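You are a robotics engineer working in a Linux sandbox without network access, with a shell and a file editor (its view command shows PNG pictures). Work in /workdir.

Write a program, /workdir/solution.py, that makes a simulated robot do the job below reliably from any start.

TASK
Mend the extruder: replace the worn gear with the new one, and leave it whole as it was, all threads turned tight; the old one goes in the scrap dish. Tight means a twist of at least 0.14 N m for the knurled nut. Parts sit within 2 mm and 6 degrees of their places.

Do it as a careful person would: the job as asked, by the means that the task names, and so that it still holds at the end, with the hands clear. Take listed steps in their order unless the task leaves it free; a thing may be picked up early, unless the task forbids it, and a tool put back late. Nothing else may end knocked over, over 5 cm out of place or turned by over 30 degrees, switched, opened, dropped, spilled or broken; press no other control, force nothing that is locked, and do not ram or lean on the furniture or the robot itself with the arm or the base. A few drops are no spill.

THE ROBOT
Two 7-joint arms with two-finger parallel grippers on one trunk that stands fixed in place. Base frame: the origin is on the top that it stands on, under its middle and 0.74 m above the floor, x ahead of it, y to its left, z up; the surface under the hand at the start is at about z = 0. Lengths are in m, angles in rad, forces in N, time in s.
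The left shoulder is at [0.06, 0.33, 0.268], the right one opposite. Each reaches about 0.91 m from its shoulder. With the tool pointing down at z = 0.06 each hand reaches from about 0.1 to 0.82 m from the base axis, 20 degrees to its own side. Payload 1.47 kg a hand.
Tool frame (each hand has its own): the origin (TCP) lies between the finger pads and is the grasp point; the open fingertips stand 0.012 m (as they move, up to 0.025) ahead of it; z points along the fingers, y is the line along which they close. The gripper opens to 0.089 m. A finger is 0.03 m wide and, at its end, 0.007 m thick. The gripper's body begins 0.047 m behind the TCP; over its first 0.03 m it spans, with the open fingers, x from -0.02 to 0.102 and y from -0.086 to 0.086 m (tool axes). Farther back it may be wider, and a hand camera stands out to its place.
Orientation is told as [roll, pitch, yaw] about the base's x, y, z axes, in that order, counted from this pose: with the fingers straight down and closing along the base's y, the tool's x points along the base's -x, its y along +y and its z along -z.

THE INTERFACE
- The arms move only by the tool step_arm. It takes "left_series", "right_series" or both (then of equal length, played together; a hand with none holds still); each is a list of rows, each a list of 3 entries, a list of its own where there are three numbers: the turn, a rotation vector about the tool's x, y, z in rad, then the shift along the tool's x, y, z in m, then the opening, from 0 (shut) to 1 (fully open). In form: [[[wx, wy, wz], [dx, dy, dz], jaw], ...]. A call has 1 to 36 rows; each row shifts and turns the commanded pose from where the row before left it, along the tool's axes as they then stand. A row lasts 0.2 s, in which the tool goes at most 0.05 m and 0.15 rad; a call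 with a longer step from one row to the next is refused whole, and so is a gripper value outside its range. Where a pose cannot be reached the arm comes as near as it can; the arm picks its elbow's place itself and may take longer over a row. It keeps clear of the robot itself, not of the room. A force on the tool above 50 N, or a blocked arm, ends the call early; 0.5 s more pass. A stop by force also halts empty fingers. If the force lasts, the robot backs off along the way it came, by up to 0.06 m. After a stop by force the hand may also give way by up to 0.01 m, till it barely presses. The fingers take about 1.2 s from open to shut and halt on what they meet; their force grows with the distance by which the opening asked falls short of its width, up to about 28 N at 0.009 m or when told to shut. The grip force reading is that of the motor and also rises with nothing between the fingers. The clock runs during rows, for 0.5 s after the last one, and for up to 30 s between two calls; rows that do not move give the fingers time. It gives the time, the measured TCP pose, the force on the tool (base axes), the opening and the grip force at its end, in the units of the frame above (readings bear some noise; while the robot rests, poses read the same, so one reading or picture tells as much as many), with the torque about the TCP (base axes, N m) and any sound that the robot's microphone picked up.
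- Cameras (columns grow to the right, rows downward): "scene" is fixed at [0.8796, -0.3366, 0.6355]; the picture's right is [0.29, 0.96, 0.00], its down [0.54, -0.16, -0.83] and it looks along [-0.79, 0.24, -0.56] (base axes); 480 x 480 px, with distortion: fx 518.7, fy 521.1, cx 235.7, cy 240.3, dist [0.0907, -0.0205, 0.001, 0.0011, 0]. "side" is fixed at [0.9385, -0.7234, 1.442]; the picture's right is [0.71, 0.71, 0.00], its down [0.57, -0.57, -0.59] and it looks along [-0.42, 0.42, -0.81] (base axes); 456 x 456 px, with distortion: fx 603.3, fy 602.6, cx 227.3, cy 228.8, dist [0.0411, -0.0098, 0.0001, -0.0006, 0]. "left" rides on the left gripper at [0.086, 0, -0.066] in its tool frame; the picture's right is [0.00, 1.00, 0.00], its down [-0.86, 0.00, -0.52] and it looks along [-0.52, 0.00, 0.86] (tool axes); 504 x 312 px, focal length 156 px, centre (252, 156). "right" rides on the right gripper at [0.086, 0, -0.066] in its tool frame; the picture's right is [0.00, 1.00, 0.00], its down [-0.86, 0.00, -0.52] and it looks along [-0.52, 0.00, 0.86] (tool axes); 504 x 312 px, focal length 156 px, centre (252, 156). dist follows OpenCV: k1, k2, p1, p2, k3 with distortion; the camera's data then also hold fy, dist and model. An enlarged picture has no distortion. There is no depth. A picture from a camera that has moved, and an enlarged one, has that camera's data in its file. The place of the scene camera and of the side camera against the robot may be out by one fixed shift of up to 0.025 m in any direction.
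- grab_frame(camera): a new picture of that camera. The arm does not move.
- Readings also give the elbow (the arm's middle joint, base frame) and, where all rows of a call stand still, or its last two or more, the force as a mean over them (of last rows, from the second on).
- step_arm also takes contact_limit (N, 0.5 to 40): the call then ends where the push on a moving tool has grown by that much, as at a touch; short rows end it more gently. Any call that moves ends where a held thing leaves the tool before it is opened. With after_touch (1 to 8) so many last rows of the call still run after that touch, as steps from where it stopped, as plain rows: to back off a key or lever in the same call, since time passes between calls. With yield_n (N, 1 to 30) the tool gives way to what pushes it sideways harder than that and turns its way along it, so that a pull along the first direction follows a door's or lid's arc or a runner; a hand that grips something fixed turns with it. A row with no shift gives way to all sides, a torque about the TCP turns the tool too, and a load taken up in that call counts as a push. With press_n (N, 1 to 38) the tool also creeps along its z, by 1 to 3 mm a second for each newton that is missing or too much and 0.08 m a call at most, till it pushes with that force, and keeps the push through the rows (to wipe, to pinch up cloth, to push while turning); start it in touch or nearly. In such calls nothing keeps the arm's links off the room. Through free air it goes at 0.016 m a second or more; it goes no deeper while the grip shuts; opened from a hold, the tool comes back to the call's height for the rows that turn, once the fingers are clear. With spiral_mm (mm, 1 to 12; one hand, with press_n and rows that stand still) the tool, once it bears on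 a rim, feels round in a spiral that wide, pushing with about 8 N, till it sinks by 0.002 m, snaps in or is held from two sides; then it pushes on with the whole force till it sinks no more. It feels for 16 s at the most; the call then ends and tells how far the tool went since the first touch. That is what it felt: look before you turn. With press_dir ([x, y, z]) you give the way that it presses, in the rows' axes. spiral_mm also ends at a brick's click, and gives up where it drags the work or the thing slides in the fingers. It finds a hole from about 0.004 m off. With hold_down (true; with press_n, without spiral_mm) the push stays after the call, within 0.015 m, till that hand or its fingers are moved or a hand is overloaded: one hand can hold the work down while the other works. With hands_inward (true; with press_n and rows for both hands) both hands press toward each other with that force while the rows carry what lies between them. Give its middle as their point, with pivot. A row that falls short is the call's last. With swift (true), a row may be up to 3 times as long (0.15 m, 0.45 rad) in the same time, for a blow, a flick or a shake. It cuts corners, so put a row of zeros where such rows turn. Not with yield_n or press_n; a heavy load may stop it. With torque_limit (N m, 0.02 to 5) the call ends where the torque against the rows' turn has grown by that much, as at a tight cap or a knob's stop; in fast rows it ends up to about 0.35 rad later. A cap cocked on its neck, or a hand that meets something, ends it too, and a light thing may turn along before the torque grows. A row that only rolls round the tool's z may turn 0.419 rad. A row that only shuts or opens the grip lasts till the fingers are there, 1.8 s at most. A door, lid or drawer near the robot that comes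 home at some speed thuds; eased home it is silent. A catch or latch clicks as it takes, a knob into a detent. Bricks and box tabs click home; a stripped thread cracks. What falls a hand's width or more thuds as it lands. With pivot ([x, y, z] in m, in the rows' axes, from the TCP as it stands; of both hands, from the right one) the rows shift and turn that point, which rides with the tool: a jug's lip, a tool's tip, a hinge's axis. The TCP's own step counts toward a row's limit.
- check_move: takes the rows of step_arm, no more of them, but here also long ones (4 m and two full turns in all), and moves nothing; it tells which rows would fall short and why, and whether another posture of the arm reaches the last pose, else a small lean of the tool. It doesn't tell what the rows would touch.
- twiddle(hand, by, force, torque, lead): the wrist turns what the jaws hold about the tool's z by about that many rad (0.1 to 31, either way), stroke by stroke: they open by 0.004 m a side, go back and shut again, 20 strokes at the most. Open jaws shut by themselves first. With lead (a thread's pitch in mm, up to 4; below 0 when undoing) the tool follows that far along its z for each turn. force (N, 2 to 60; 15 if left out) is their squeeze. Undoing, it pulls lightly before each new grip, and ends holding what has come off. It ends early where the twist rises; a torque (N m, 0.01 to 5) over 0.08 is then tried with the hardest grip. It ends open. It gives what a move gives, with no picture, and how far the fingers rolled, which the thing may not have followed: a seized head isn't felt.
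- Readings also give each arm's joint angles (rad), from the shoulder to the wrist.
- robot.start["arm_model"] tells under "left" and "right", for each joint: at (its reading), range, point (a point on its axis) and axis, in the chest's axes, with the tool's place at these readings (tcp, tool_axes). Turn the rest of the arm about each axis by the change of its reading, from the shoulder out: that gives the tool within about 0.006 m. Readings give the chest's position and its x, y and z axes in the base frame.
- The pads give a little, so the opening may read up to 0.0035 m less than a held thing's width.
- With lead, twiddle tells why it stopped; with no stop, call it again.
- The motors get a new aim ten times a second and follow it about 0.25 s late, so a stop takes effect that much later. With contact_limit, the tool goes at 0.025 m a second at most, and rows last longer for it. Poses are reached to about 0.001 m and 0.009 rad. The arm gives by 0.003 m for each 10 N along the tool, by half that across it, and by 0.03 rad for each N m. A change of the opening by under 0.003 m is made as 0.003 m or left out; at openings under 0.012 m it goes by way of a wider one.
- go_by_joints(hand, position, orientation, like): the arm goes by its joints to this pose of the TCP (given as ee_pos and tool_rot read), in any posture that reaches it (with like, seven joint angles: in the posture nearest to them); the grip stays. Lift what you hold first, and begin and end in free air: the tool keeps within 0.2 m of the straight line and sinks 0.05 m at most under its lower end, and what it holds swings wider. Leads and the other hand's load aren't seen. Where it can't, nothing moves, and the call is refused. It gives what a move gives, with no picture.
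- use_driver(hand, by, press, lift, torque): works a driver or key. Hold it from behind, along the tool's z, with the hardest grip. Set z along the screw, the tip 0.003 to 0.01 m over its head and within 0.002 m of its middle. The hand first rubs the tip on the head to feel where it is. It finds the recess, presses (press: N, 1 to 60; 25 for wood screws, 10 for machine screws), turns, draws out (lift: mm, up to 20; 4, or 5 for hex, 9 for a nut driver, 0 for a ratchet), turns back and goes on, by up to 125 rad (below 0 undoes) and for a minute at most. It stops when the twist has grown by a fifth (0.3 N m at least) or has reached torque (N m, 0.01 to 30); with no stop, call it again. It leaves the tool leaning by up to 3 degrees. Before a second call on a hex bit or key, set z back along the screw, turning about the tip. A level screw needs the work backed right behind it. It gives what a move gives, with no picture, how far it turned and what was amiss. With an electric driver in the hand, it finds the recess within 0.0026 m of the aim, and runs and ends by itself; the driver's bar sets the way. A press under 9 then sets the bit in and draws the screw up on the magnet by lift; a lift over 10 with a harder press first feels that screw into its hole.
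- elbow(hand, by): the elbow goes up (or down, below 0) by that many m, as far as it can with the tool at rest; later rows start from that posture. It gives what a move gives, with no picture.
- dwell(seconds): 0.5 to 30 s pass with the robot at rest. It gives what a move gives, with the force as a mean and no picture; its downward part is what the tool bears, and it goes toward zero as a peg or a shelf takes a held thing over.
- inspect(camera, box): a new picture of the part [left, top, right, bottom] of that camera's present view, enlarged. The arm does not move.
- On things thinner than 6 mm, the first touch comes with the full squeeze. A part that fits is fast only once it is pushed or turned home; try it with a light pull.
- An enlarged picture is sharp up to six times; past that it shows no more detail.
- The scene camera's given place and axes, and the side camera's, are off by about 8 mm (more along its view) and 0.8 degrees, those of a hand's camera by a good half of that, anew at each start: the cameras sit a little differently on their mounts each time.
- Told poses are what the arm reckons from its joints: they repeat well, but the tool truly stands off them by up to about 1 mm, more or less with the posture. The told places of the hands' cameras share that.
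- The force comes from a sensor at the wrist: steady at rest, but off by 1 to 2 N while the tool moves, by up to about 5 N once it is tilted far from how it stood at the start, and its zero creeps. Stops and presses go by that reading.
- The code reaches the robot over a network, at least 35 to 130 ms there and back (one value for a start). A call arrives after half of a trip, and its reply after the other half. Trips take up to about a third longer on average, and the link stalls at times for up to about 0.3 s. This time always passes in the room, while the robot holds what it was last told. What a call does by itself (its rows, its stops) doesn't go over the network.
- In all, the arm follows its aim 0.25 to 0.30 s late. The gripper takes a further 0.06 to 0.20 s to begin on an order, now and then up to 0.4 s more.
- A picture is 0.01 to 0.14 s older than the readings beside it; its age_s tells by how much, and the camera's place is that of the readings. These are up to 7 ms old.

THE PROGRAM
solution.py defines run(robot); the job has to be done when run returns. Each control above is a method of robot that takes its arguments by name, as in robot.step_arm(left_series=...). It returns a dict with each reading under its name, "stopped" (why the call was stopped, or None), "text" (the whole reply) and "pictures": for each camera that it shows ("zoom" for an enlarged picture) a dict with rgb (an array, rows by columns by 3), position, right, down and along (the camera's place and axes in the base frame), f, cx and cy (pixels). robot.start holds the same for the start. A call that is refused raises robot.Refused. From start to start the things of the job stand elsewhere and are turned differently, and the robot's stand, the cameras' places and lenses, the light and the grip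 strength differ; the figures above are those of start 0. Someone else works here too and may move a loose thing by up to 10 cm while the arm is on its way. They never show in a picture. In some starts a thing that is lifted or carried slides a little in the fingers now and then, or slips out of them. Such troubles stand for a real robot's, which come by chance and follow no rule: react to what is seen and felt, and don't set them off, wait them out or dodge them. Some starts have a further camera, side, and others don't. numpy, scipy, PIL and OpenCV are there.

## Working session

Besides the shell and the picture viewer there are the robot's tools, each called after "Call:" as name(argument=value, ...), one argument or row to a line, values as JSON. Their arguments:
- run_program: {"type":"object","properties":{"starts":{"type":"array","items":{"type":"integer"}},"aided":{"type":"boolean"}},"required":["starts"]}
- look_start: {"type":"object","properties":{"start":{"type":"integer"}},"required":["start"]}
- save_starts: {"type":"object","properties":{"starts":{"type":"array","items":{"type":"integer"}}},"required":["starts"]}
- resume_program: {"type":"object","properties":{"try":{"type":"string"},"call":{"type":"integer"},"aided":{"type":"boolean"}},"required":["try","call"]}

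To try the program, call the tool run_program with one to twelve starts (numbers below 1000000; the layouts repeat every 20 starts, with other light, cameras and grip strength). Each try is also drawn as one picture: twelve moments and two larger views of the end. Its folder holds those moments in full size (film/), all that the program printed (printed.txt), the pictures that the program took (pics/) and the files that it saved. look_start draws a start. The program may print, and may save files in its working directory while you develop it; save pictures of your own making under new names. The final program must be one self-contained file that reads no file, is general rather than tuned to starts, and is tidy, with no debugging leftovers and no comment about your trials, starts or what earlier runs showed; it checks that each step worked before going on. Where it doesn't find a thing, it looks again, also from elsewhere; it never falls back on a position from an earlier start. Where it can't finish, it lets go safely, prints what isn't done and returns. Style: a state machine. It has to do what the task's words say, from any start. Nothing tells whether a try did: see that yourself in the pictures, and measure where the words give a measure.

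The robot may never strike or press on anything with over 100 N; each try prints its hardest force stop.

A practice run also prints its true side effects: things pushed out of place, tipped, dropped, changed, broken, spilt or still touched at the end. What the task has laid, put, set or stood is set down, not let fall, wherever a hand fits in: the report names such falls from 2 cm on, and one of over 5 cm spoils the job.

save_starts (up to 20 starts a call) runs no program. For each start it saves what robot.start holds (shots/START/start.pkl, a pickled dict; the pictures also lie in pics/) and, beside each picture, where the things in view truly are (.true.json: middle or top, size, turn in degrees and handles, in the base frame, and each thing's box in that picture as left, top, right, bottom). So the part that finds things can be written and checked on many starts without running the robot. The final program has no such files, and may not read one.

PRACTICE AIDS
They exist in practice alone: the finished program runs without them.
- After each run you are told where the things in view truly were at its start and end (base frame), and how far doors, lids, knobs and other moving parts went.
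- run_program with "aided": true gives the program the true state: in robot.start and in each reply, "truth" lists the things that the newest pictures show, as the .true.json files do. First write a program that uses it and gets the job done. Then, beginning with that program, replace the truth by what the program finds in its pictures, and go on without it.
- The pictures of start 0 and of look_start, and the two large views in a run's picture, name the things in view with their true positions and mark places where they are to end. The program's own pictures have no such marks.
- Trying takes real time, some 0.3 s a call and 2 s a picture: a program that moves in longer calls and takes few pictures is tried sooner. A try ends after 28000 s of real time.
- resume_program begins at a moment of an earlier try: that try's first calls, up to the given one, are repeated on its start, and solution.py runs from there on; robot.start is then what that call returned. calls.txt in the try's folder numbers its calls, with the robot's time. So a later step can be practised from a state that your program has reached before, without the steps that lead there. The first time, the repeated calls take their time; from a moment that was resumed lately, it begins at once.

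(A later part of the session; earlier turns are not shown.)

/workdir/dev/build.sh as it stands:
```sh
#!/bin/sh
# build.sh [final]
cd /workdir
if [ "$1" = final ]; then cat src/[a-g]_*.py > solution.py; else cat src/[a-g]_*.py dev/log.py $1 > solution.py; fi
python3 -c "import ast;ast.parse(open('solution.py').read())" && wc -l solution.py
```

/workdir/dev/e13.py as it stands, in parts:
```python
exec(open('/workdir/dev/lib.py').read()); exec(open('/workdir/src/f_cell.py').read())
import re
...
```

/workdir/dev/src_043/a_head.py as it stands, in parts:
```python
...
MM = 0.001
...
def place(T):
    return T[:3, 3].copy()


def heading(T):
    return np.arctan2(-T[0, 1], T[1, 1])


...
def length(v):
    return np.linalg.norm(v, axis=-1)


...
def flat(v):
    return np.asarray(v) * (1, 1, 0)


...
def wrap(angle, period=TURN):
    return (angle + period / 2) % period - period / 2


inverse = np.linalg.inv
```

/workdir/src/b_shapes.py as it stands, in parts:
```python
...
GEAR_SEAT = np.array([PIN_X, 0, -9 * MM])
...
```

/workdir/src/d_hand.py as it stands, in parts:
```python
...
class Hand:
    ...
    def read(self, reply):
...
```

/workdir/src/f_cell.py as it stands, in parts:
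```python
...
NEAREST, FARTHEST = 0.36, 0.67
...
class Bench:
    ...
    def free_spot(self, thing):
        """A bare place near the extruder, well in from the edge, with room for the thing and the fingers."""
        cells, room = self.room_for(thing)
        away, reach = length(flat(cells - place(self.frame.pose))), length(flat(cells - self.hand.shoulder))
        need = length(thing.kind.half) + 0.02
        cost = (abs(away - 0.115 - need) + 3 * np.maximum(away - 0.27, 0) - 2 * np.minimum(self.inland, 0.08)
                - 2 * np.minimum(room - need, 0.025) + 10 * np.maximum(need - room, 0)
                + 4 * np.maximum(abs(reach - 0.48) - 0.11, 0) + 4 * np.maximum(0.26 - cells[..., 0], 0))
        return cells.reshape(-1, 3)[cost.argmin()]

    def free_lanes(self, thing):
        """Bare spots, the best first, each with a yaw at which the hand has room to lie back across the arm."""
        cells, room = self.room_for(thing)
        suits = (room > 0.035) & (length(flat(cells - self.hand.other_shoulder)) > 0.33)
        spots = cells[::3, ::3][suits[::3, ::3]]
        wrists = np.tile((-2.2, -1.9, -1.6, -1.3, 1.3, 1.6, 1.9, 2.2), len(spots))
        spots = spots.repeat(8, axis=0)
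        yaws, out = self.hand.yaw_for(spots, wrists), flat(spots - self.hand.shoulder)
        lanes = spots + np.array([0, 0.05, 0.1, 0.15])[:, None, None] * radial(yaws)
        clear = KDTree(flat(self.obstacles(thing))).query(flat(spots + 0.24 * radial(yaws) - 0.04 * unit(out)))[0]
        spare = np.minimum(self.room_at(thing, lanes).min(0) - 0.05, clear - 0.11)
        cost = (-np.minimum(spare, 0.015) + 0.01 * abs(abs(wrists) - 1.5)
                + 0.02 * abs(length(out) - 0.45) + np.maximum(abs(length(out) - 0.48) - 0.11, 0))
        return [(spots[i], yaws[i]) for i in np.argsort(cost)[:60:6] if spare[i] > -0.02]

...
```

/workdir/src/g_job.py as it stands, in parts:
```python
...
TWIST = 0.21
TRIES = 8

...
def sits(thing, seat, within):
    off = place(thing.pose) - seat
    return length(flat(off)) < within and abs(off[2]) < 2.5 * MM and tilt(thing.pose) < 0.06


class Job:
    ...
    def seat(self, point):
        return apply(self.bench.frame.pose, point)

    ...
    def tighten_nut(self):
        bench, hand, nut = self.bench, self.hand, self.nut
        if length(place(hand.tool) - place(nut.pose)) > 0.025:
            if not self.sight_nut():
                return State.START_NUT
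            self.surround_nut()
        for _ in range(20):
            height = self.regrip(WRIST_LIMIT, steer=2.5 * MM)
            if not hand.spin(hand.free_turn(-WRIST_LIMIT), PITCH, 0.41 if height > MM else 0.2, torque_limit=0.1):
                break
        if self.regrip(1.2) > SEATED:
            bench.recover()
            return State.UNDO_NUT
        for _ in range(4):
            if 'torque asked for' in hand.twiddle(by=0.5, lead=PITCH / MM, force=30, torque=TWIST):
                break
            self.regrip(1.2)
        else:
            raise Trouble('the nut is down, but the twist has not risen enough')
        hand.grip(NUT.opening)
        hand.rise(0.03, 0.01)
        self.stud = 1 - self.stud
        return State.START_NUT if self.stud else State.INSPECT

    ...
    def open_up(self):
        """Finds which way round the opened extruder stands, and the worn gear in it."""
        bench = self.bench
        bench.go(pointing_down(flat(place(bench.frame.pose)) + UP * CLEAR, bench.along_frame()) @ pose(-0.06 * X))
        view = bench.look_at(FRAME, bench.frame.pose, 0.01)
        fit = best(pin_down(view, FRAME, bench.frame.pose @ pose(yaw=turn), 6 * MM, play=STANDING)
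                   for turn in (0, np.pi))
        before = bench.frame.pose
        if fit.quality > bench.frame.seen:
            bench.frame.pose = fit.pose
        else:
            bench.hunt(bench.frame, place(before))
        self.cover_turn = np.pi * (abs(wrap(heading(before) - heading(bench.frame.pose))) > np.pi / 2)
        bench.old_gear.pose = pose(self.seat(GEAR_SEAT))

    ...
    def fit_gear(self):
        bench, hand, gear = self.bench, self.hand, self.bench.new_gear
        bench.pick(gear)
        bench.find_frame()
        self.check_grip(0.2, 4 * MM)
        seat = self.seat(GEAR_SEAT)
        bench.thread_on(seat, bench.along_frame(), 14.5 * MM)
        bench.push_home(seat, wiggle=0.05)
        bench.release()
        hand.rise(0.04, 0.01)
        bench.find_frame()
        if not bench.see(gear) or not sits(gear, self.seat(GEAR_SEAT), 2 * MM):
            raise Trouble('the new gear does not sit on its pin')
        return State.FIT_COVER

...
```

```bash
cd /workdir && dev/lg 047_start53 590 850 140 | grep -vE "STATE recover" | awk '!/ \. / || /stopped|thud/' | sed 's/stopped in row//' | grep -v "detect" | head -70
```

```text
 591.5 accept nut v112 True q1.00 [ 395.78 -139.59 12.15] yaw -135.4 tilt [-0.2 0.4]
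 595.7 grip nut v113 True q0.83 [ 0.46 -0. -15.08] yaw 100.5 tilt [ 0.6 -0.2] | at [ 395.58 -139.19 32.46]
 597.0 . l [ 395.8 -139.9 145. ] y2.17 wr0.12 q3 0.42 ex0.19 F [-0.6 -1. 0. ] Tz 0.0 w 0.0  3 (left hand): the held thing left
 597.0 TROUBLE start_nut Trouble(' 3 (left hand): the held thing left the tool; the commanded pose is now the measured one')
 599.5 STATE start_nut 1 min elbow x -0.0379
 600.2 accept nut v114 False q0.18 [ 405.97 -125.54 128.04] yaw -134.1 tilt [-4.9 -4.7]
 600.2 HUNT nut [ 0.3955 -0.1395 0.1249]
 613.1 accept nut v118 True q0.88 [ 421.08 -102.22 -1.89] yaw 172.2 tilt [-0. -0.]
 633.6 . l [ 419.5 -110.1 46. ] y1.40 wr-0.52 q3 0.42 ex0.23 F [-0.1 -0.5 0.1] Tz -0.02 w 0.0  7 (left hand): the held thing l
 634.4 TROUBLE start_nut Trouble('the nut has slipped out')
 641.5 STATE start_nut 1 min elbow x -0.0379
 651.3 accept nut v121 False q0.28 [ 410.64 -101.86 19.28] yaw 5.0 tilt [ 4.6 -1.9]
 651.3 HUNT nut [ 0.4206 -0.1019 0.0237]
 673.6 accept nut v126 True q0.86 [ 413.86 -101.47 -1.73] yaw 177.6 tilt [ 0.3 -0.2]
 695.6 grip nut v128 True q0.78 [ 3.45 0.07 -29.78] yaw 24.3 tilt [-11.6 0.1] | at [ 413.5 -100.91 17.6 ]
 709.2 . l [481.9 196.9 24.7] y1.49 wr-2.75 q3 0.08 ex0.27 F [-2.4 -3.2 -1.1] Tz 0.32 w 0.0219  7 (left hand): FORCE 
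 725.0 accept nut v130 True q0.72 [483.62 171.56 8.74] yaw 82.0 tilt [ -8.4 -56.7]
 745.3 . l [482.4 165.2 27.3] y1.42 wr-0.91 q3 0.28 ex0.20 F [-0.3 -0.6 1. ] Tz 0.0 w 0.034  5 (left hand): FORCE 
 745.3 TROUBLE start_nut Trouble('a finger met something beside the nut')
 751.9 STATE start_nut 1 min elbow x -0.0379
 761.1 accept nut v133 True q0.75 [483.58 171.59 8.57] yaw 81.9 tilt [ -7.7 -56.8]
 780.9 . l [491.6 169.5 45.7] y2.36 wr-0.34 q3 0.26 ex0.19 F [-0.7 -1.1 0.2] Tz 0.01 w 0.0  12 (left hand): FORCE 
 784.3 TROUBLE start_nut Trouble('the nut lay hemmed in')
 788.8 STATE start_nut 1 min elbow x -0.0379
 799.1 accept nut v136 True q0.70 [490.04 171.4 9.5 ] yaw 83.1 tilt [-10.3 -56.3]
 823.1 grip nut v138 True q0.91 [ 0.65 0.01 -18.51] yaw -14.1 tilt [-56.1 0.3] | at [490.31 171.19 28.95]
 835.3 . l [480.7 190.1 23.3] y1.49 wr-2.73 q3 0.20 ex0.27 F [-2.8 -2.5 -1.7] Tz 0.36 w 0.0216  7 (left hand): FORCE 
 842.6 accept nut v139 True q0.84 [478.77 177.49 11.16] yaw 7.7 tilt [0.2 0.2]
 843.5 accept nut v140 True q0.85 [478.84 177.57 11.31] yaw 7.7 tilt [0.2 0.2]
```

```bash
cd /workdir && python3 - <<'E'
import re
p='src/f_cell.py'; s=open(p).read()
a=s.index("        cost = (abs(away - 0.115 - need)"); b=s.index("        return cells.reshape(-1, 3)[cost.argmin()]")
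s=s[:a]+'''        cost = (abs(away - 0.115 - need) + 2 * outside(self.inland, 0.08) + 2 * outside(room, need + 0.025)
                + 4 * (outside(away, need + 0.09, 0.27) + outside(reach, 0.37, 0.59) + outside(cells[..., 0], 0.26))
                + 10 * outside(room, need))
'''+s[b:]
s=s.replace("np.maximum(abs(length(out) - 0.48) - 0.11, 0))","outside(length(out), 0.37, 0.59))")
open(p,'w').write(s)
p='src/a_head.py'; s=open(p).read()
s=s.replace('''inverse = np.linalg.inv''','''def outside(value, least, most=np.inf):
    """How far the value lies outside that range."""
    return abs(value - np.clip(value, least, most))


inverse = np.linalg.inv''')
open(p,'w').write(s)
p='src/g_job.py'; s=open(p).read()
s=s.replace("TRIES = 8","TRIES = 14")
s=s.replace("abs(off[2]) < 2.5 * MM and tilt","abs(off[2]) < 4.5 * MM and tilt").replace("sits(gear, self.seat(GEAR_SEAT), 2 * MM)","sits(gear, self.seat(GEAR_SEAT), 3 * MM)")
s=s.replace('''        self.cover_turn = np.pi * (abs(wrap(heading(before) - heading(bench.frame.pose))) > np.pi / 2)
''','''        if abs(wrap(heading(before) - heading(bench.frame.pose))) > np.pi / 2:
            self.cover_turn = np.pi
            bench.nuts.reverse()
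''')
open(p,'w').write(s)
E
python3 dev/e13.py '047*' '043*'; dev/lg 047_start42 296 372 140 | grep -vE "STATE recover" | awk '!/ \. / || /stopped|thud/' | sed 's/stopped in row//' | grep -v "detect"; grep -E "accept (extruder|cover)" runs/047_start42/log.txt | sed 's/  */ /g' | cut -c1-100 | tail -14
```

```text
21 l [0.35 -0.04] rm76 in100 re474 [0.36 -0.14] rm76 in85 re556 [0.32 -0.24] rm94 in130 re622
25 l [0.32 -0.07] rm43 in80 re473 [0.36 -0.10] rm39 in35 re523 [0.26 -0.34] rm91 in140 re699
31 l [0.26 -0.23] rm49 in195 re593 [0.37  0.12] rm47 in80 re372 [0.18 -0.10] rm85 in230 re453
32 r [0.41 -0.18] rm76 in85 re383 [0.26  0.03] rm54 in147 re407 [0.42 -0.28] rm75 in79 re369
33 l [0.39 -0.10] rm87 in160 re538 [0.38 -0.17] rm61 in172 re591 [0.46 -0.02] rm90 in85 re535
34 l [0.26 -0.02] rm64 in290 re403 [0.43 -0.12] rm72 in115 re586 [0.45 -0.21] rm72 in96 re665
35 r [0.40 -0.14] rm75 in100 re387 [0.42  0.07] rm61 in80 re538 [0.42 -0.24] rm82 in80 re371
36 l [0.37 -0.17] rm78 in80 re588 [0.38 -0.10] rm49 in75 re537 [0.26 -0.30] rm95 in150 re661
38 l [0.38 -0.09] rm60 in79 re524 [0.26 -0.12] rm60 in195 re492 [0.40  0.04] rm65 in65 re443
39 r [0.34 -0.04] rm86 in110 re403 [0.34  0.09] rm75 in105 re508 [0.37 -0.13] rm79 in80 re369
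44 r [0.50 -0.07] rm73 in100 re511 [0.40  0.12] rm81 in82 re571 [0.43 -0.19] rm117 in170 re396
49 r [0.28  0.01] rm65 in265 re412 [0.43  0.00] rm85 in120 re496 [0.44 -0.28] rm110 in105 re388
40 l [0.42 -0.13] rm98 in130 re584 [0.38 -0.04] rm76 in175 re486 [0.47 -0.05] rm79 in80 re559
41 l [0.36 -0.16] rm90 in90 re575 [0.36 -0.07] rm79 in90 re496 [0.29 -0.26] rm99 in160 re629
42 l [0.36 -0.09] rm88 in85 re519 [0.30 -0.09] rm50 in150 re479 [0.17 -0.09] rm74 in275 re435
43 r [0.30 -0.07] rm36 in145 re354 [0.42 -0.05] rm35 in30 re456 [0.39 -0.38] rm74 in74 re328
45 l [0.33 -0.07] rm43 in80 re476 [0.36 -0.10] rm38 in40 re527 [0.26 -0.34] rm90 in140 re699
46 r [0.33  0.06] rm35 in70 re474 [0.36 -0.12] rm40 in36 re370 [0.33 -0.21] rm75 in95 re298
47 r [0.32  0.03] rm67 in185 re441 [0.43 -0.23] rm72 in81 re385 [0.43 -0.32] rm79 in128 re370
48 l [0.42 -0.04] rm64 in80 re516 [0.27 -0.06] rm61 in235 re441 [0.21 -0.24] rm85 in290 re589
50 r [0.42 -0.27] rm80 in75 re371 [0.42  0.01] rm40 in80 re495 [0.43 -0.35] rm75 in70 re371
51 r [0.32  0.12] rm49 in95 re522 [0.41 -0.27] rm40 in35 re360 [0.40 -0.34] rm57 in58 re335
52 r [0.41 -0.18] rm72 in90 re379 [0.26  0.03] rm49 in230 re412 [0.42 -0.28] rm80 in80 re368
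53 l [0.38 -0.07] rm72 in172 re508 [0.40 -0.14] rm61 in155 re577 [0.47 -0.09] rm77 in82 re583
 298.0 grip cover v48 True q0.93 [ -0.19 0.19 -17.04] yaw -0.1 tilt [-0.2 -0.4] | at [ 277.7 -212.7 102.22]
 298.0 spot cover [ 0.2 -0.105 -0.002]
 300.7 . l [ 229.9 -149. 145.9] y1.30 wr-0.61 q3 0.05 ex0.10 F [-0.1 0.1 0. ] Tz 0.01 w 0.0127  7 (left hand): the held thing 
 300.7 TROUBLE park_cover Trouble(' 7 (left hand): the held thing left the tool; the commanded pose is now the measured one')
 303.6 STATE park_cover 0 min elbow x 0.0481
 304.4 accept cover v49 False q0.26 [ 217.87 -152.3 134.17] yaw 79.3 tilt [-10.3 9.6]
 304.4 HUNT cover [ 0.2297 -0.1493 0.1289]
 306.3 accept cover v51 True q1.00 [ 169. -182.82 5.06] yaw 64.8 tilt [ 0.1 -0.3]
 315.5 accept cover v52 True q1.00 [ 169.21 -183.27 5.69] yaw 64.7 tilt [ 0.1 -0.4]
 326.2 . l [ 167.5 -178.3 36.7] y1.83 wr0.63 q3 -0.54 ex0.05 F [-0.4 0.7 0. ] Tz 0.02 w 0.0  9 (left hand): FORCE 
 333.1 TROUBLE park_cover Trouble('the cover lay hemmed in')
 338.7 STATE park_cover 0 min elbow x 0.043
 341.3 accept cover v53 True q1.00 [ 169.88 -120.34 6. ] yaw 64.8 tilt [-0.2 0.1]
 349.9 accept cover v54 True q0.98 [ 169.55 -120.73 6.18] yaw 64.7 tilt [-0.3 -0.1]
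 354.6 grip cover v55 True q0.98 [ -0.09 0.25 -17.77] yaw -0.2 tilt [-0.5 0.2] | at [ 169.72 -120.84 25.42]
 354.6 spot cover [ 0.405 -0.04 -0.002]
 361.9 grip cover v56 True q0.96 [ -0.09 0.25 -17.78] yaw -0.2 tilt [-0.5 0.3] | at [403.52 -39.42 40.08]
 365.3 . l [406.7 -39.9 23.9] y1.40 wr-0.79 q3 0.26 ex0.20 F [0.1 0.1 0.3] Tz 0.0 w 0.0459  14 (left hand): FORCE 
 367.9 accept cover v57 True q0.99 [405.08 -39.52 5.84] yaw 80.2 tilt [ 0.1 -0.3]
 367.9 STATE scrap_gear 0 min elbow x 0.043
 304.4 accept cover v49 False q0.26 [ 217.87 -152.3 134.17] yaw 79.3 tilt [-10.3 9.6]
 306.3 accept cover v51 True q1.00 [ 169. -182.82 5.06] yaw 64.8 tilt [ 0.1 -0.3]
 315.5 accept cover v52 True q1.00 [ 169.21 -183.27 5.69] yaw 64.7 tilt [ 0.1 -0.4]
 341.3 accept cover v53 True q1.00 [ 169.88 -120.34 6. ] yaw 64.8 tilt [-0.2 0.1]
 349.9 accept cover v54 True q0.98 [ 169.55 -120.73 6.18] yaw 64.7 tilt [-0.3 -0.1]
 367.9 accept cover v57 True q0.99 [405.08 -39.52 5.84] yaw 80.2 tilt [ 0.1 -0.3]
 431.9 accept extruder v74 True q0.87 [ 278.51 -212.67 81.84] yaw 119.7 tilt [0. 0.]
 446.7 accept extruder v79 True q0.78 [ 278.3 -212.91 81.84] yaw 119.6 tilt [0. 0.]
 448.8 accept cover v81 True q1.00 [405.55 -39.42 6.04] yaw 80.2 tilt [ 0.3 -0.3]
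 456.9 accept cover v82 True q0.98 [404.99 -40.21 6.12] yaw 80.2 tilt [ 0. -0.3]
 464.8 accept extruder v84 True q0.61 [ 278.24 -213.14 81.84] yaw 119.5 tilt [0. 0.]
 475.3 accept cover v87 True q0.99 [ 278.32 -212.67 81.62] yaw 119.5 tilt [-0.3 -0.4]
 798.4 accept cover v135 True q0.76 [ 276.94 -215. 82.34] yaw 107.7 tilt [-0.3 -0. ]
 800.3 accept cover v137 True q0.80 [ 276.76 -215.06 82.89] yaw 107.9 tilt [-0.5 0. ]
```

```bash
cd /workdir && python3 - <<'E'
p='src/f_cell.py'; s=open(p).read()
a=s.index("        cost = (abs(away - 0.115 - need)"); b=s.index("        return cells.reshape(-1, 3)[cost.argmin()]")
s=s[:a]+'''        cost = (abs(away - 0.115 - need) + 2 * outside(self.inland, 0.08) + 2 * outside(room, need + 0.025)
                + 4 * (outside(away, 0.125, 0.27) + outside(reach, 0.37, 0.59) + outside(cells[..., 0], 0.26))
                + 10 * (outside(room, need) + outside(reach, 0.3, 0.65)))
'''+s[b:]
open(p,'w').write(s)
E
python3 dev/e13.py '047*' '043*' | grep -E "^(25|45|31|34|36|42|43|46|51|48|41)"; dev/lg 047_start42 510 625 130 | grep -E "accept|wr-2|wr-1|torque|twist|STATE" | sed 's/stopped in row//; s/q3.*F /F /'
```

```text
25 l [0.32 -0.07] rm43 in80 re473 [0.36 -0.10] rm39 in35 re523 [0.36 -0.04] rm36 in35 re480
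31 l [0.26 -0.23] rm49 in195 re593 [0.37  0.12] rm47 in80 re372 [0.20 -0.10] rm72 in214 re447
34 l [0.26 -0.02] rm64 in290 re403 [0.43 -0.12] rm72 in115 re586 [0.37 -0.08] rm60 in180 re514
36 l [0.37 -0.17] rm78 in80 re588 [0.38 -0.10] rm49 in75 re537 [0.26 -0.28] rm75 in158 re642
41 l [0.36 -0.16] rm90 in90 re575 [0.36 -0.07] rm79 in90 re496 [0.29 -0.22] rm73 in155 re598
42 l [0.36 -0.09] rm88 in85 re519 [0.30 -0.09] rm50 in150 re479 [0.39 -0.17] rm63 in60 re595
43 r [0.30 -0.07] rm36 in145 re354 [0.42 -0.05] rm35 in30 re456 [0.39 -0.38] rm74 in74 re328
45 l [0.33 -0.07] rm49 in75 re483 [0.37 -0.10] rm38 in35 re534 [0.37 -0.04] rm36 in35 re479
46 r [0.33  0.06] rm35 in70 re474 [0.36 -0.12] rm40 in36 re370 [0.33 -0.20] rm70 in88 re304
48 l [0.42 -0.04] rm64 in80 re516 [0.27 -0.06] rm61 in235 re441 [0.23 -0.14] rm71 in265 re506
51 r [0.32  0.12] rm49 in95 re522 [0.41 -0.27] rm40 in35 re360 [0.40 -0.34] rm57 in58 re335
 513.7 . l [ 298.4 -245.9 114.3] y-0.45 wr-2.11 F [ 0.7 1.1 -0.1] Tz 0.02 w 0.0216 
 515.6 . l [ 298.4 -245.8 114.4] y-0.45 wr-2.11 F [ 0.1 1.6 -0.7] Tz 0.0 w 0.0216  6 (left hand): FOR
 516.7 . l [ 298.4 -245.9 114.3] y-0.45 wr-2.11 F [0.2 0.6 0. ] Tz 0.02 w 0.0308 
 516.7 STATE tighten_nut 0 min elbow x 0.0371
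 517.5 . l [ 298.4 -245.8 114.3] y-0.45 wr-2.11 F [0.1 0.6 0. ] Tz 0.02 w 0.0308 
 520.7 accept nut v99 True q0.95 [ 297.94 -244.69 98.23] yaw 59.4 tilt [ 0.1 -0.2]
 526.0 . l [ 297.7 -245.7 113.7] y-0.46 wr-2.11 F [-1.4 0.1 0. ] Tz 0.03 w 0.0216 
 527.1 . l [ 298.4 -246.1 113.9] y-0.46 wr-2.11 F [ 0.5 0.5 -0.2] Tz 0.01 w 0.0305 
 530.3 accept nut v100 True q0.98 [ 297.03 -245.92 98.35] yaw 66.5 tilt [ 0. -0.2]
 535.6 . l [ 297.9 -245.8 112.1] y-0.47 wr-2.11 F [-0.3 3.2 -0.1] Tz 0.04 w 0.0219 
 536.6 . l [ 297.6 -246.9 113.2] y-0.47 wr-2.11 F [ 0. 0.3 -0.2] Tz 0.01 w 0.0308 
 539.6 accept nut v101 True q0.93 [ 296.83 -245.81 97.74] yaw 74.3 tilt [ 0. -0.2]
 545.1 . l [ 297. -247. 111.8] y-0.47 wr-2.12 F [ 2. -2.4 -0.4] Tz -0.01 w 0.0216 
 546.3 . l [ 296.8 -246.3 112.4] y-0.46 wr-2.11 F [ 0. 0.6 -0.3] Tz 0.01 w 0.0305 
 549.4 accept nut v102 True q0.94 [ 295.67 -246.49 96.6 ] yaw 82.9 tilt [ 0. -0.2]
 554.7 . l [ 296. -246.7 111.4] y-0.47 wr-2.11 F [-2.3 1.7 -0.2] Tz 0.03 w 0.0213 
 555.8 . l [ 297. -247.3 112.7] y-0.47 wr-2.11 F [ 0.4 0.3 -0.2] Tz 0.02 w 0.0313 
 558.9 accept nut v103 True q0.93 [ 295.09 -247.09 96.67] yaw 91.3 tilt [ 0. -0.2]
 564.7 . l [ 296.5 -246.9 110.7] y-0.46 wr-2.10 F [ 0.6 -0.6 -0.2] Tz 0.03 w 0.0216 
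 565.9 . l [ 296.5 -247.1 111.8] y-0.47 wr-2.10 F [ 0.5 0.4 -0.4] Tz 0.01 w 0.0305 
 568.9 accept nut v104 True q0.95 [ 294.01 -247.35 95.66] yaw 100.3 tilt [ 0.2 -0.1]
 576.4 . l [ 296.1 -246.7 110.9] y-0.48 wr-2.11 F [-2.3 1.5 0.6] Tz 0.03 w 0.0219 
 577.6 . l [ 297.1 -246.9 110.7] y-0.47 wr-2.11 F [ 0.4 0.4 -0.4] Tz 0.01 w 0.0308 
 580.6 accept nut v105 True q0.94 [ 295.97 -246.97 95.17] yaw 109.0 tilt [ 0.1 -0.1]
 588.7 . l [ 293.7 -248.3 110.3] y-0.41 wr-2.05 F [-0.1 1.3 -0.4] Tz -0.1 w 0.0213  23 (left hand): t
 589.7 . l [ 293.8 -248.3 110.4] y-0.40 wr-2.04 F [ 0.4 0.7 -0.2] Tz 0.01 w 0.0305 
 591.9 accept nut v106 True q0.93 [ 291.23 -248.54 94.91] yaw 109.9 tilt [-0. -0.1]
 607.0 . l [ 291.9 -247.4 109.7] y2.44 wr0.58 F [0.3 0.7 0. ] Tz 0.01 w 0.0335 the twist at the wrist rose to the t
 609.0 STATE start_nut 1 min elbow x 0.0371
 610.5 accept nut v107 True q0.98 [ 400.93 -149.56 10.45] yaw 179.8 tilt [ 0.1 -0.4]
 611.4 accept nut v108 True q0.99 [ 400.77 -149.42 10.41] yaw 179.7 tilt [-0.2 -0.4]
 619.1 accept nut v109 True q1.00 [ 400.66 -150.16 11.1 ] yaw 179.7 tilt [-0.2 -0.1]
```

```bash
cd /workdir && sed -i 's/+ 10 \* (outside(room, need) + outside(reach, 0.3, 0.65)))/+ 20 * (outside(room, need) + outside(reach, 0.3, FARTHEST)))/' src/f_cell.py && sed -i 's/0.41 if height > MM else 0.2, torque_limit/0.41 if height > MM else 0.14, torque_limit/' src/g_job.py && python3 dev/e13.py '047*' '043*' '028*' '027*'
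```

```text
12 r [0.41 -0.18] rm76 in94 re379 [0.26  0.03] rm57 in234 re407 [0.42 -0.28] rm80 in117 re368
13 l [0.39 -0.08] rm87 in165 re523 [0.39 -0.15] rm60 in158 re587 [0.46 -0.01] rm88 in85 re532
14 l [0.43 -0.11] rm63 in120 re575 [0.26 -0.02] rm60 in290 re403 [0.43 -0.20] rm75 in115 re649
15 r [0.40 -0.14] rm79 in100 re387 [0.42  0.07] rm61 in80 re538 [0.42 -0.24] rm82 in80 re371
16 l [0.37 -0.17] rm79 in80 re588 [0.37 -0.10] rm47 in80 re534 [0.33 -0.25] rm72 in115 re642
17 l [0.28  0.00] rm76 in215 re399 [0.35 -0.06] rm73 in145 re485 [0.41 -0.14] rm88 in85 re589
18 l [0.26 -0.12] rm55 in190 re492 [0.37 -0.09] rm51 in80 re522 [0.22 -0.20] rm72 in225 re555
19 r [0.34 -0.03] rm85 in105 re414 [0.35  0.06] rm75 in95 re489 [0.37 -0.12] rm83 in97 re372
20 l [0.36 -0.04] rm65 in185 re476 [0.41 -0.12] rm79 in135 re569 [0.46 -0.04] rm75 in85 re549
22 l [0.35 -0.08] rm67 in105 re502 [0.39 -0.14] rm58 in70 re576 [0.20 -0.10] rm71 in255 re452
23 r [0.30 -0.07] rm36 in150 re354 [0.41 -0.06] rm36 in40 re446 [0.38 -0.37] rm81 in80 re318
24 r [0.43 -0.15] rm81 in170 re411 [0.50 -0.07] rm72 in100 re511 [0.40  0.12] rm88 in89 re565
26 r [0.35  0.04] rm50 in50 re474 [0.36 -0.12] rm40 in35 re370 [0.33 -0.20] rm72 in70 re300
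27 r [0.28 -0.03] rm82 in216 re376 [0.34  0.05] rm65 in160 re472 [0.42 -0.25] rm85 in80 re369
28 r [0.42 -0.04] rm65 in80 re462 [0.43 -0.31] rm75 in70 re371 [0.42 -0.41] rm85 in80 re369
29 r [0.41  0.01] rm83 in90 re492 [0.47 -0.21] rm74 in80 re429 [0.43 -0.31] rm97 in127 re371
30 r [0.42 -0.27] rm80 in86 re371 [0.42  0.01] rm43 in80 re495 [0.43 -0.36] rm78 in128 re371
37 l [0.38 -0.12] rm85 in120 re556 [0.32 -0.01] rm88 in185 re429 [0.41 -0.03] rm86 in85 re506
21 l [0.35 -0.04] rm76 in100 re474 [0.36 -0.14] rm76 in85 re556 [0.31 -0.21] rm73 in140 re591
25 l [0.32 -0.07] rm43 in80 re473 [0.36 -0.10] rm39 in35 re523 [0.33 -0.29] rm71 in75 re670
31 l [0.26 -0.23] rm49 in195 re593 [0.37  0.12] rm47 in80 re372 [0.20 -0.10] rm72 in214 re447
32 r [0.41 -0.18] rm76 in85 re383 [0.26  0.03] rm54 in147 re407 [0.42 -0.28] rm75 in79 re369
33 l [0.39 -0.10] rm87 in160 re538 [0.38 -0.17] rm61 in172 re591 [0.46 -0.02] rm90 in85 re535
34 l [0.26 -0.02] rm64 in290 re403 [0.43 -0.12] rm72 in115 re586 [0.43 -0.21] rm74 in115 re657
35 r [0.40 -0.14] rm75 in100 re387 [0.42  0.07] rm61 in80 re538 [0.42 -0.24] rm82 in80 re371
36 l [0.37 -0.17] rm78 in80 re588 [0.38 -0.10] rm49 in75 re537 [0.26 -0.28] rm75 in158 re642
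38 l [0.38 -0.09] rm60 in79 re524 [0.26 -0.12] rm60 in195 re492 [0.22 -0.20] rm72 in230 re555
39 r [0.34 -0.04] rm86 in110 re403 [0.34  0.09] rm75 in105 re508 [0.37 -0.13] rm79 in80 re369
44 r [0.50 -0.07] rm73 in100 re511 [0.40  0.12] rm81 in82 re571 [0.43 -0.19] rm117 in170 re396
49 r [0.28  0.01] rm65 in265 re412 [0.43  0.00] rm85 in120 re496 [0.44 -0.28] rm110 in105 re388
40 l [0.42 -0.13] rm98 in130 re584 [0.38 -0.04] rm76 in175 re486 [0.47 -0.05] rm79 in80 re559
41 l [0.36 -0.16] rm90 in90 re575 [0.36 -0.07] rm79 in90 re496 [0.29 -0.22] rm73 in155 re598
42 l [0.36 -0.09] rm88 in85 re519 [0.30 -0.09] rm50 in150 re479 [0.20 -0.10] rm71 in250 re457
43 r [0.30 -0.07] rm36 in145 re354 [0.42 -0.05] rm35 in30 re456 [0.39 -0.38] rm74 in74 re328
45 l [0.33 -0.07] rm49 in75 re483 [0.37 -0.10] rm38 in35 re534 [0.33 -0.29] rm72 in78 re670
46 r [0.33  0.06] rm40 in65 re473 [0.36 -0.12] rm40 in36 re370 [0.33 -0.20] rm72 in92 re300
47 r [0.32  0.03] rm67 in185 re441 [0.43 -0.23] rm72 in81 re385 [0.43 -0.32] rm79 in128 re370
48 l [0.42 -0.04] rm64 in80 re516 [0.27 -0.06] rm61 in235 re441 [0.23 -0.14] rm75 in270 re505
50 r [0.42 -0.27] rm80 in75 re371 [0.42  0.01] rm40 in80 re495 [0.43 -0.35] rm75 in70 re371
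51 r [0.32  0.12] rm49 in95 re522 [0.41 -0.27] rm40 in35 re360 [0.26  0.20] rm73 in107 re562
52 r [0.41 -0.18] rm72 in90 re379 [0.26  0.02] rm60 in237 re401 [0.42 -0.28] rm80 in80 re368
53 l [0.38 -0.07] rm72 in172 re508 [0.40 -0.14] rm61 in155 re577 [0.47 -0.09] rm77 in82 re583
```

```bash
cd /workdir && dev/lg 047_start48 339 410 125 | grep -vE "detect" | sed 's/stopped in row//; s/ Tz [-0-9.]*//'
```

```text
 339.7 . l [ 356.7 -177.8 120.2] y1.06 wr-0.87 q3 0.44 ex0.20 F [ 0.4 0.3 -0.8] w 0.046 
 339.7 grip cover v54 True q0.83 [ 0.2 -0.05 -16.66] yaw 0.1 tilt [-0.1 0.3] | at [ 357.47 -177.74 103.51]
 339.7 spot cover [ 0.235 -0.145 -0.0009]
 340.6 . l [ 356.8 -177.2 144.6] y1.06 wr-0.88 q3 0.45 ex0.19 F [ 0.2 0.1 -0.1] w 0.0456 
 341.2 . l [ 353.3 -177.6 145.3] y1.03 wr-0.90 q3 0.45 ex0.19 F [0.4 0.2 0.3] w 0.0196  1 (left hand): t
 341.2 TROUBLE park_cover Trouble(' 1 (left hand): the held thing left the tool; the commanded pose is now the 
 341.2 STATE recover 0 min elbow x 0.0561
 343.1 . l [ 353.6 -177.4 145.3] y1.03 wr-0.90 q3 0.45 ex0.19 F [ 0.7 0.2 -0.1] w 0.0595 
 344.3 . l [ 353.6 -177.3 145.2] y1.03 wr-0.90 q3 0.45 ex0.19 F [0.8 0.3 0. ] w 0.0676 
 344.3 STATE park_cover 0 min elbow x 0.0561
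 345.1 . l [ 353.4 -177.4 145. ] y1.03 wr-0.90 q3 0.46 ex0.19 F [0.6 0.4 0.1] w 0.0676 
 345.1 accept cover v55 False q0.35 [ 356.97 -191.45 129.03] yaw 59.8 tilt [-4.1 -2.5]
 345.1 HUNT cover [ 0.3535 -0.1773 0.1286]
 347.6 . l [ 352.9 -177.5 201. ] y2.10 wr0.09 q3 0.30 ex0.17 F [ 0.2 0. -0.1] w 0.0676 
 347.6 accept cover v57 True q0.89 [ 358.06 -176.96 82.93] yaw 60.7 tilt [-0.4 0.1]
 355.5 . l [ 356.9 -176.6 145.5] y1.06 wr-0.88 q3 0.46 ex0.19 F [0.2 0.2 0. ] w 0.0676 
 355.5 accept cover v58 True q0.86 [ 358.34 -177.23 82.47] yaw 60.8 tilt [ 0.2 -0.3]
 356.9 . l [ 357.1 -176.4 145.4] y1.06 wr-0.88 q3 0.46 ex0.19 F [ 0.2 0.1 -0.1] w 0.0595 
 357.7 . l [ 358.1 -177.4 144.6] y1.06 wr-0.89 q3 0.46 ex0.19 F [0.3 0.4 0.1] w 0.0595 
 359.1 . l [ 358.4 -176.7 124.2] y1.06 wr-0.87 q3 0.45 ex0.20 F [0.4 0.5 0.2] w 0.0595 
 360.7 . l [ 358.8 -177.8 100.1] y1.07 wr-0.86 q3 0.44 ex0.20 F [0.9 0.1 0.3] w 0.0595 
 360.7 accept cover v59 True q0.88 [ 358.16 -177.27 82.68] yaw 60.7 tilt [-0.3 -0.4]
 361.6 . l [ 357.7 -176.6 100. ] y1.06 wr-0.86 q3 0.44 ex0.20 F [0.6 0.1 0.2] w 0.0595 
 363.6 . l [ 357.5 -176.9 99.6] y1.06 wr-0.85 q3 0.44 ex0.20 F [0.8 0.6 0. ] w 0.046 
 365.6 . l [ 357.1 -176.7 120.1] y1.06 wr-0.86 q3 0.45 ex0.20 F [ 0.5 0.4 -0.5] w 0.046 
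 365.6 grip cover v60 True q0.87 [ -0.75 -0.07 -16.83] yaw 0.0 tilt [-0.2 -0.5] | at [ 357.42 -177.48 103.28]
 365.6 spot cover [ 0.21 -0.24 -0.0009]
 366.5 . l [ 357.1 -176.1 144.3] y1.06 wr-0.88 q3 0.46 ex0.19 F [ 0.4 0.7 -0.4] w 0.046 
 369.1 . l [ 219.3 -238.8 145.2] y-0.18 wr-1.76 q3 0.72 ex0.18 F [ 1. 0.6 -0.3] w 0.046 
 369.9 . l [ 219.4 -238.8 145.2] y-0.18 wr-1.76 q3 0.72 ex0.18 F [ 0.8 0.5 -0.3] w 0.046 
 370.7 . l [ 219.4 -238.5 144.8] y-0.23 wr-1.81 q3 0.73 ex0.19 F [ 0.6 0.4 -0.5] w 0.046 
 371.6 . l [ 219.4 -238.4 145.5] y-0.23 wr-1.81 q3 0.73 ex0.19 F [ 0.6 0.3 -0.6] w 0.046 
 371.6 TROUBLE park_cover Trouble('the hand cannot reach the place')
 371.6 STATE recover 0 min elbow x 0.0561
 371.6 STATE park_cover 0 min elbow x 0.0561
 371.6 spot cover [ 0.45 0.005 -0.0009]
 374.3 . l [450.3 5.2 145.4] y1.07 wr-1.28 q3 0.47 ex0.16 F [ 0.8 0.1 -0.6] w 0.046 
 378.3 . l [450.3 6.1 59.2] y1.07 wr-1.21 q3 0.42 ex0.20 F [ 0.7 0.3 -0.4] w 0.046 
 378.3 grip cover v61 True q0.93 [ -0.67 -0.03 -16.86] yaw 0.1 tilt [-0.3 -0.1] | at [450.72 4.99 42.12]
 381.7 . l [450.1 6.6 24. ] y1.08 wr-1.16 q3 0.38 ex0.22 F [0.8 0.5 0.7] w 0.046  14 (left hand): FORCE 
 382.9 . l [450.1 5.7 24.1] y1.08 wr-1.16 q3 0.38 ex0.22 F [0.5 0.5 0.6] w 0.0595 
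 384.5 . l [449.6 6.3 64.1] y1.08 wr-1.20 q3 0.42 ex0.20 F [-0.1 0.4 0.6] w 0.0595 
 384.5 accept cover v62 True q0.93 [450.28 5.2 6.29] yaw 62.0 tilt [-0.2 -0.8]
 384.5 STATE scrap_gear 0 min elbow x 0.0561
 385.9 . l [449.7 6.1 145. ] y1.08 wr-1.27 q3 0.48 ex0.16 F [0.8 0.7 0.7] w 0.0595 
 387.4 . l [ 386.1 -125.8 145.3] y1.06 wr-0.97 q3 0.53 ex0.19 F [0.4 0. 0.2] w 0.0595 
 388.6 . l [ 360.6 -171.7 145.6] y1.05 wr-0.87 q3 0.52 ex0.20 F [0.9 0. 0.7] w 0.0595 
 388.6 accept worn gear v64 True q0.79 [ 360.08 -172.94 75.27] yaw 7.8 tilt [-0.6 -0.7]
 390.0 . l [ 360.4 -171.7 145.2] y1.05 wr-0.87 q3 0.53 ex0.20 F [0.7 0.3 0.3] w 0.0464 
 390.8 . l [ 360.7 -172.7 145. ] y1.18 wr-0.75 q3 0.50 ex0.20 F [0.2 0.7 0.3] w 0.0464 
 392.5 . l [ 359.5 -172.9 118.2] y1.18 wr-0.73 q3 0.49 ex0.20 F [0.7 0.5 0.1] w 0.0464 
 394.1 . l [ 359.7 -173.4 93. ] y1.18 wr-0.72 q3 0.48 ex0.21 F [0.3 0.3 0.6] w 0.0464 
 394.1 accept worn gear v65 True q0.72 [ 360.38 -172.96 74.71] yaw 7.7 tilt [-0.4 -0.5]
 395.6 . l [ 359.8 -172.4 93.4] y1.19 wr-0.72 q3 0.47 ex0.21 F [0.3 0.3 0.5] w 0.0464 
 396.8 . l [ 359.8 -172.4 93.4] y1.19 wr-0.72 q3 0.47 ex0.21 F [0.4 0.4 0.8] w 0.0341 
 398.8 . l [ 359.9 -172.5 113.5] y1.19 wr-0.73 q3 0.49 ex0.20 F [0.5 0.5 0.1] w 0.0341 
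 398.8 grip worn gear v66 True q0.64 [ -0.13 -0.06 -18.87] yaw -59.9 tilt [ 0.2 -0.3] | at [ 360.84 -173.21 94.46]
 406.9 . l [ 359.5 -173. 145.1] y1.19 wr-0.74 q3 0.50 ex0.20 F [0.3 0.4 0.1] w 0.0341 
```

```bash
cd /workdir && python3 - <<'E'
p='src/f_cell.py'; s=open(p).read()
a=s.index("        away, reach = length(flat(cells - place(self.frame.pose)))"); b=s.index("        return cells.reshape(-1, 3)[cost.argmin()]")
s=s[:a]+'''        away, reach, beside = (length(flat(cells - point))
                               for point in (place(self.frame.pose), self.hand.shoulder, self.hand.other_shoulder))
        need = length(thing.kind.half) + 0.02
        cost = (abs(away - 0.115 - need) + 2 * outside(self.inland, 0.08) + 2 * outside(room, need + 0.025)
                + 4 * (outside(away, 0.125, 0.27) + outside(reach, 0.37, 0.59) + outside(cells[..., 0], 0.26))
                + 20 * (outside(room, need) + outside(reach, 0.3, FARTHEST) + outside(beside, 0.23)))
'''+s[b:]
open(p,'w').write(s)
E
python3 dev/e13.py '047*' '043*' '027*' | grep -E "^(25|45|31|36|38|18|16|48|41|21)"; dev/build.sh
```

```text
16 l [0.37 -0.17] rm79 in80 re588 [0.37 -0.10] rm47 in80 re534 [0.33 -0.25] rm72 in115 re642
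18 l [0.26 -0.12] rm55 in190 re492 [0.37 -0.09] rm51 in80 re522 [0.40  0.01] rm60 in55 re467
21 l [0.35 -0.04] rm76 in100 re474 [0.36 -0.14] rm76 in85 re556 [0.31 -0.21] rm73 in140 re591
25 l [0.32 -0.07] rm43 in80 re473 [0.36 -0.10] rm39 in35 re523 [0.33 -0.29] rm71 in75 re670
31 l [0.27 -0.23] rm39 in185 re592 [0.37  0.12] rm47 in80 re372 [0.20 -0.10] rm72 in214 re447
36 l [0.37 -0.17] rm78 in80 re588 [0.38 -0.10] rm49 in75 re537 [0.33 -0.26] rm74 in115 re646
38 l [0.38 -0.09] rm60 in79 re524 [0.26 -0.12] rm60 in195 re492 [0.40  0.04] rm65 in65 re443
41 l [0.36 -0.16] rm90 in90 re575 [0.36 -0.07] rm79 in90 re496 [0.29 -0.22] rm73 in155 re598
45 l [0.33 -0.07] rm49 in75 re483 [0.37 -0.10] rm38 in35 re534 [0.33 -0.29] rm72 in78 re670
48 l [0.42 -0.04] rm64 in80 re516 [0.27 -0.06] rm61 in235 re441 [0.23 -0.14] rm75 in270 re505
1689 solution.py
```

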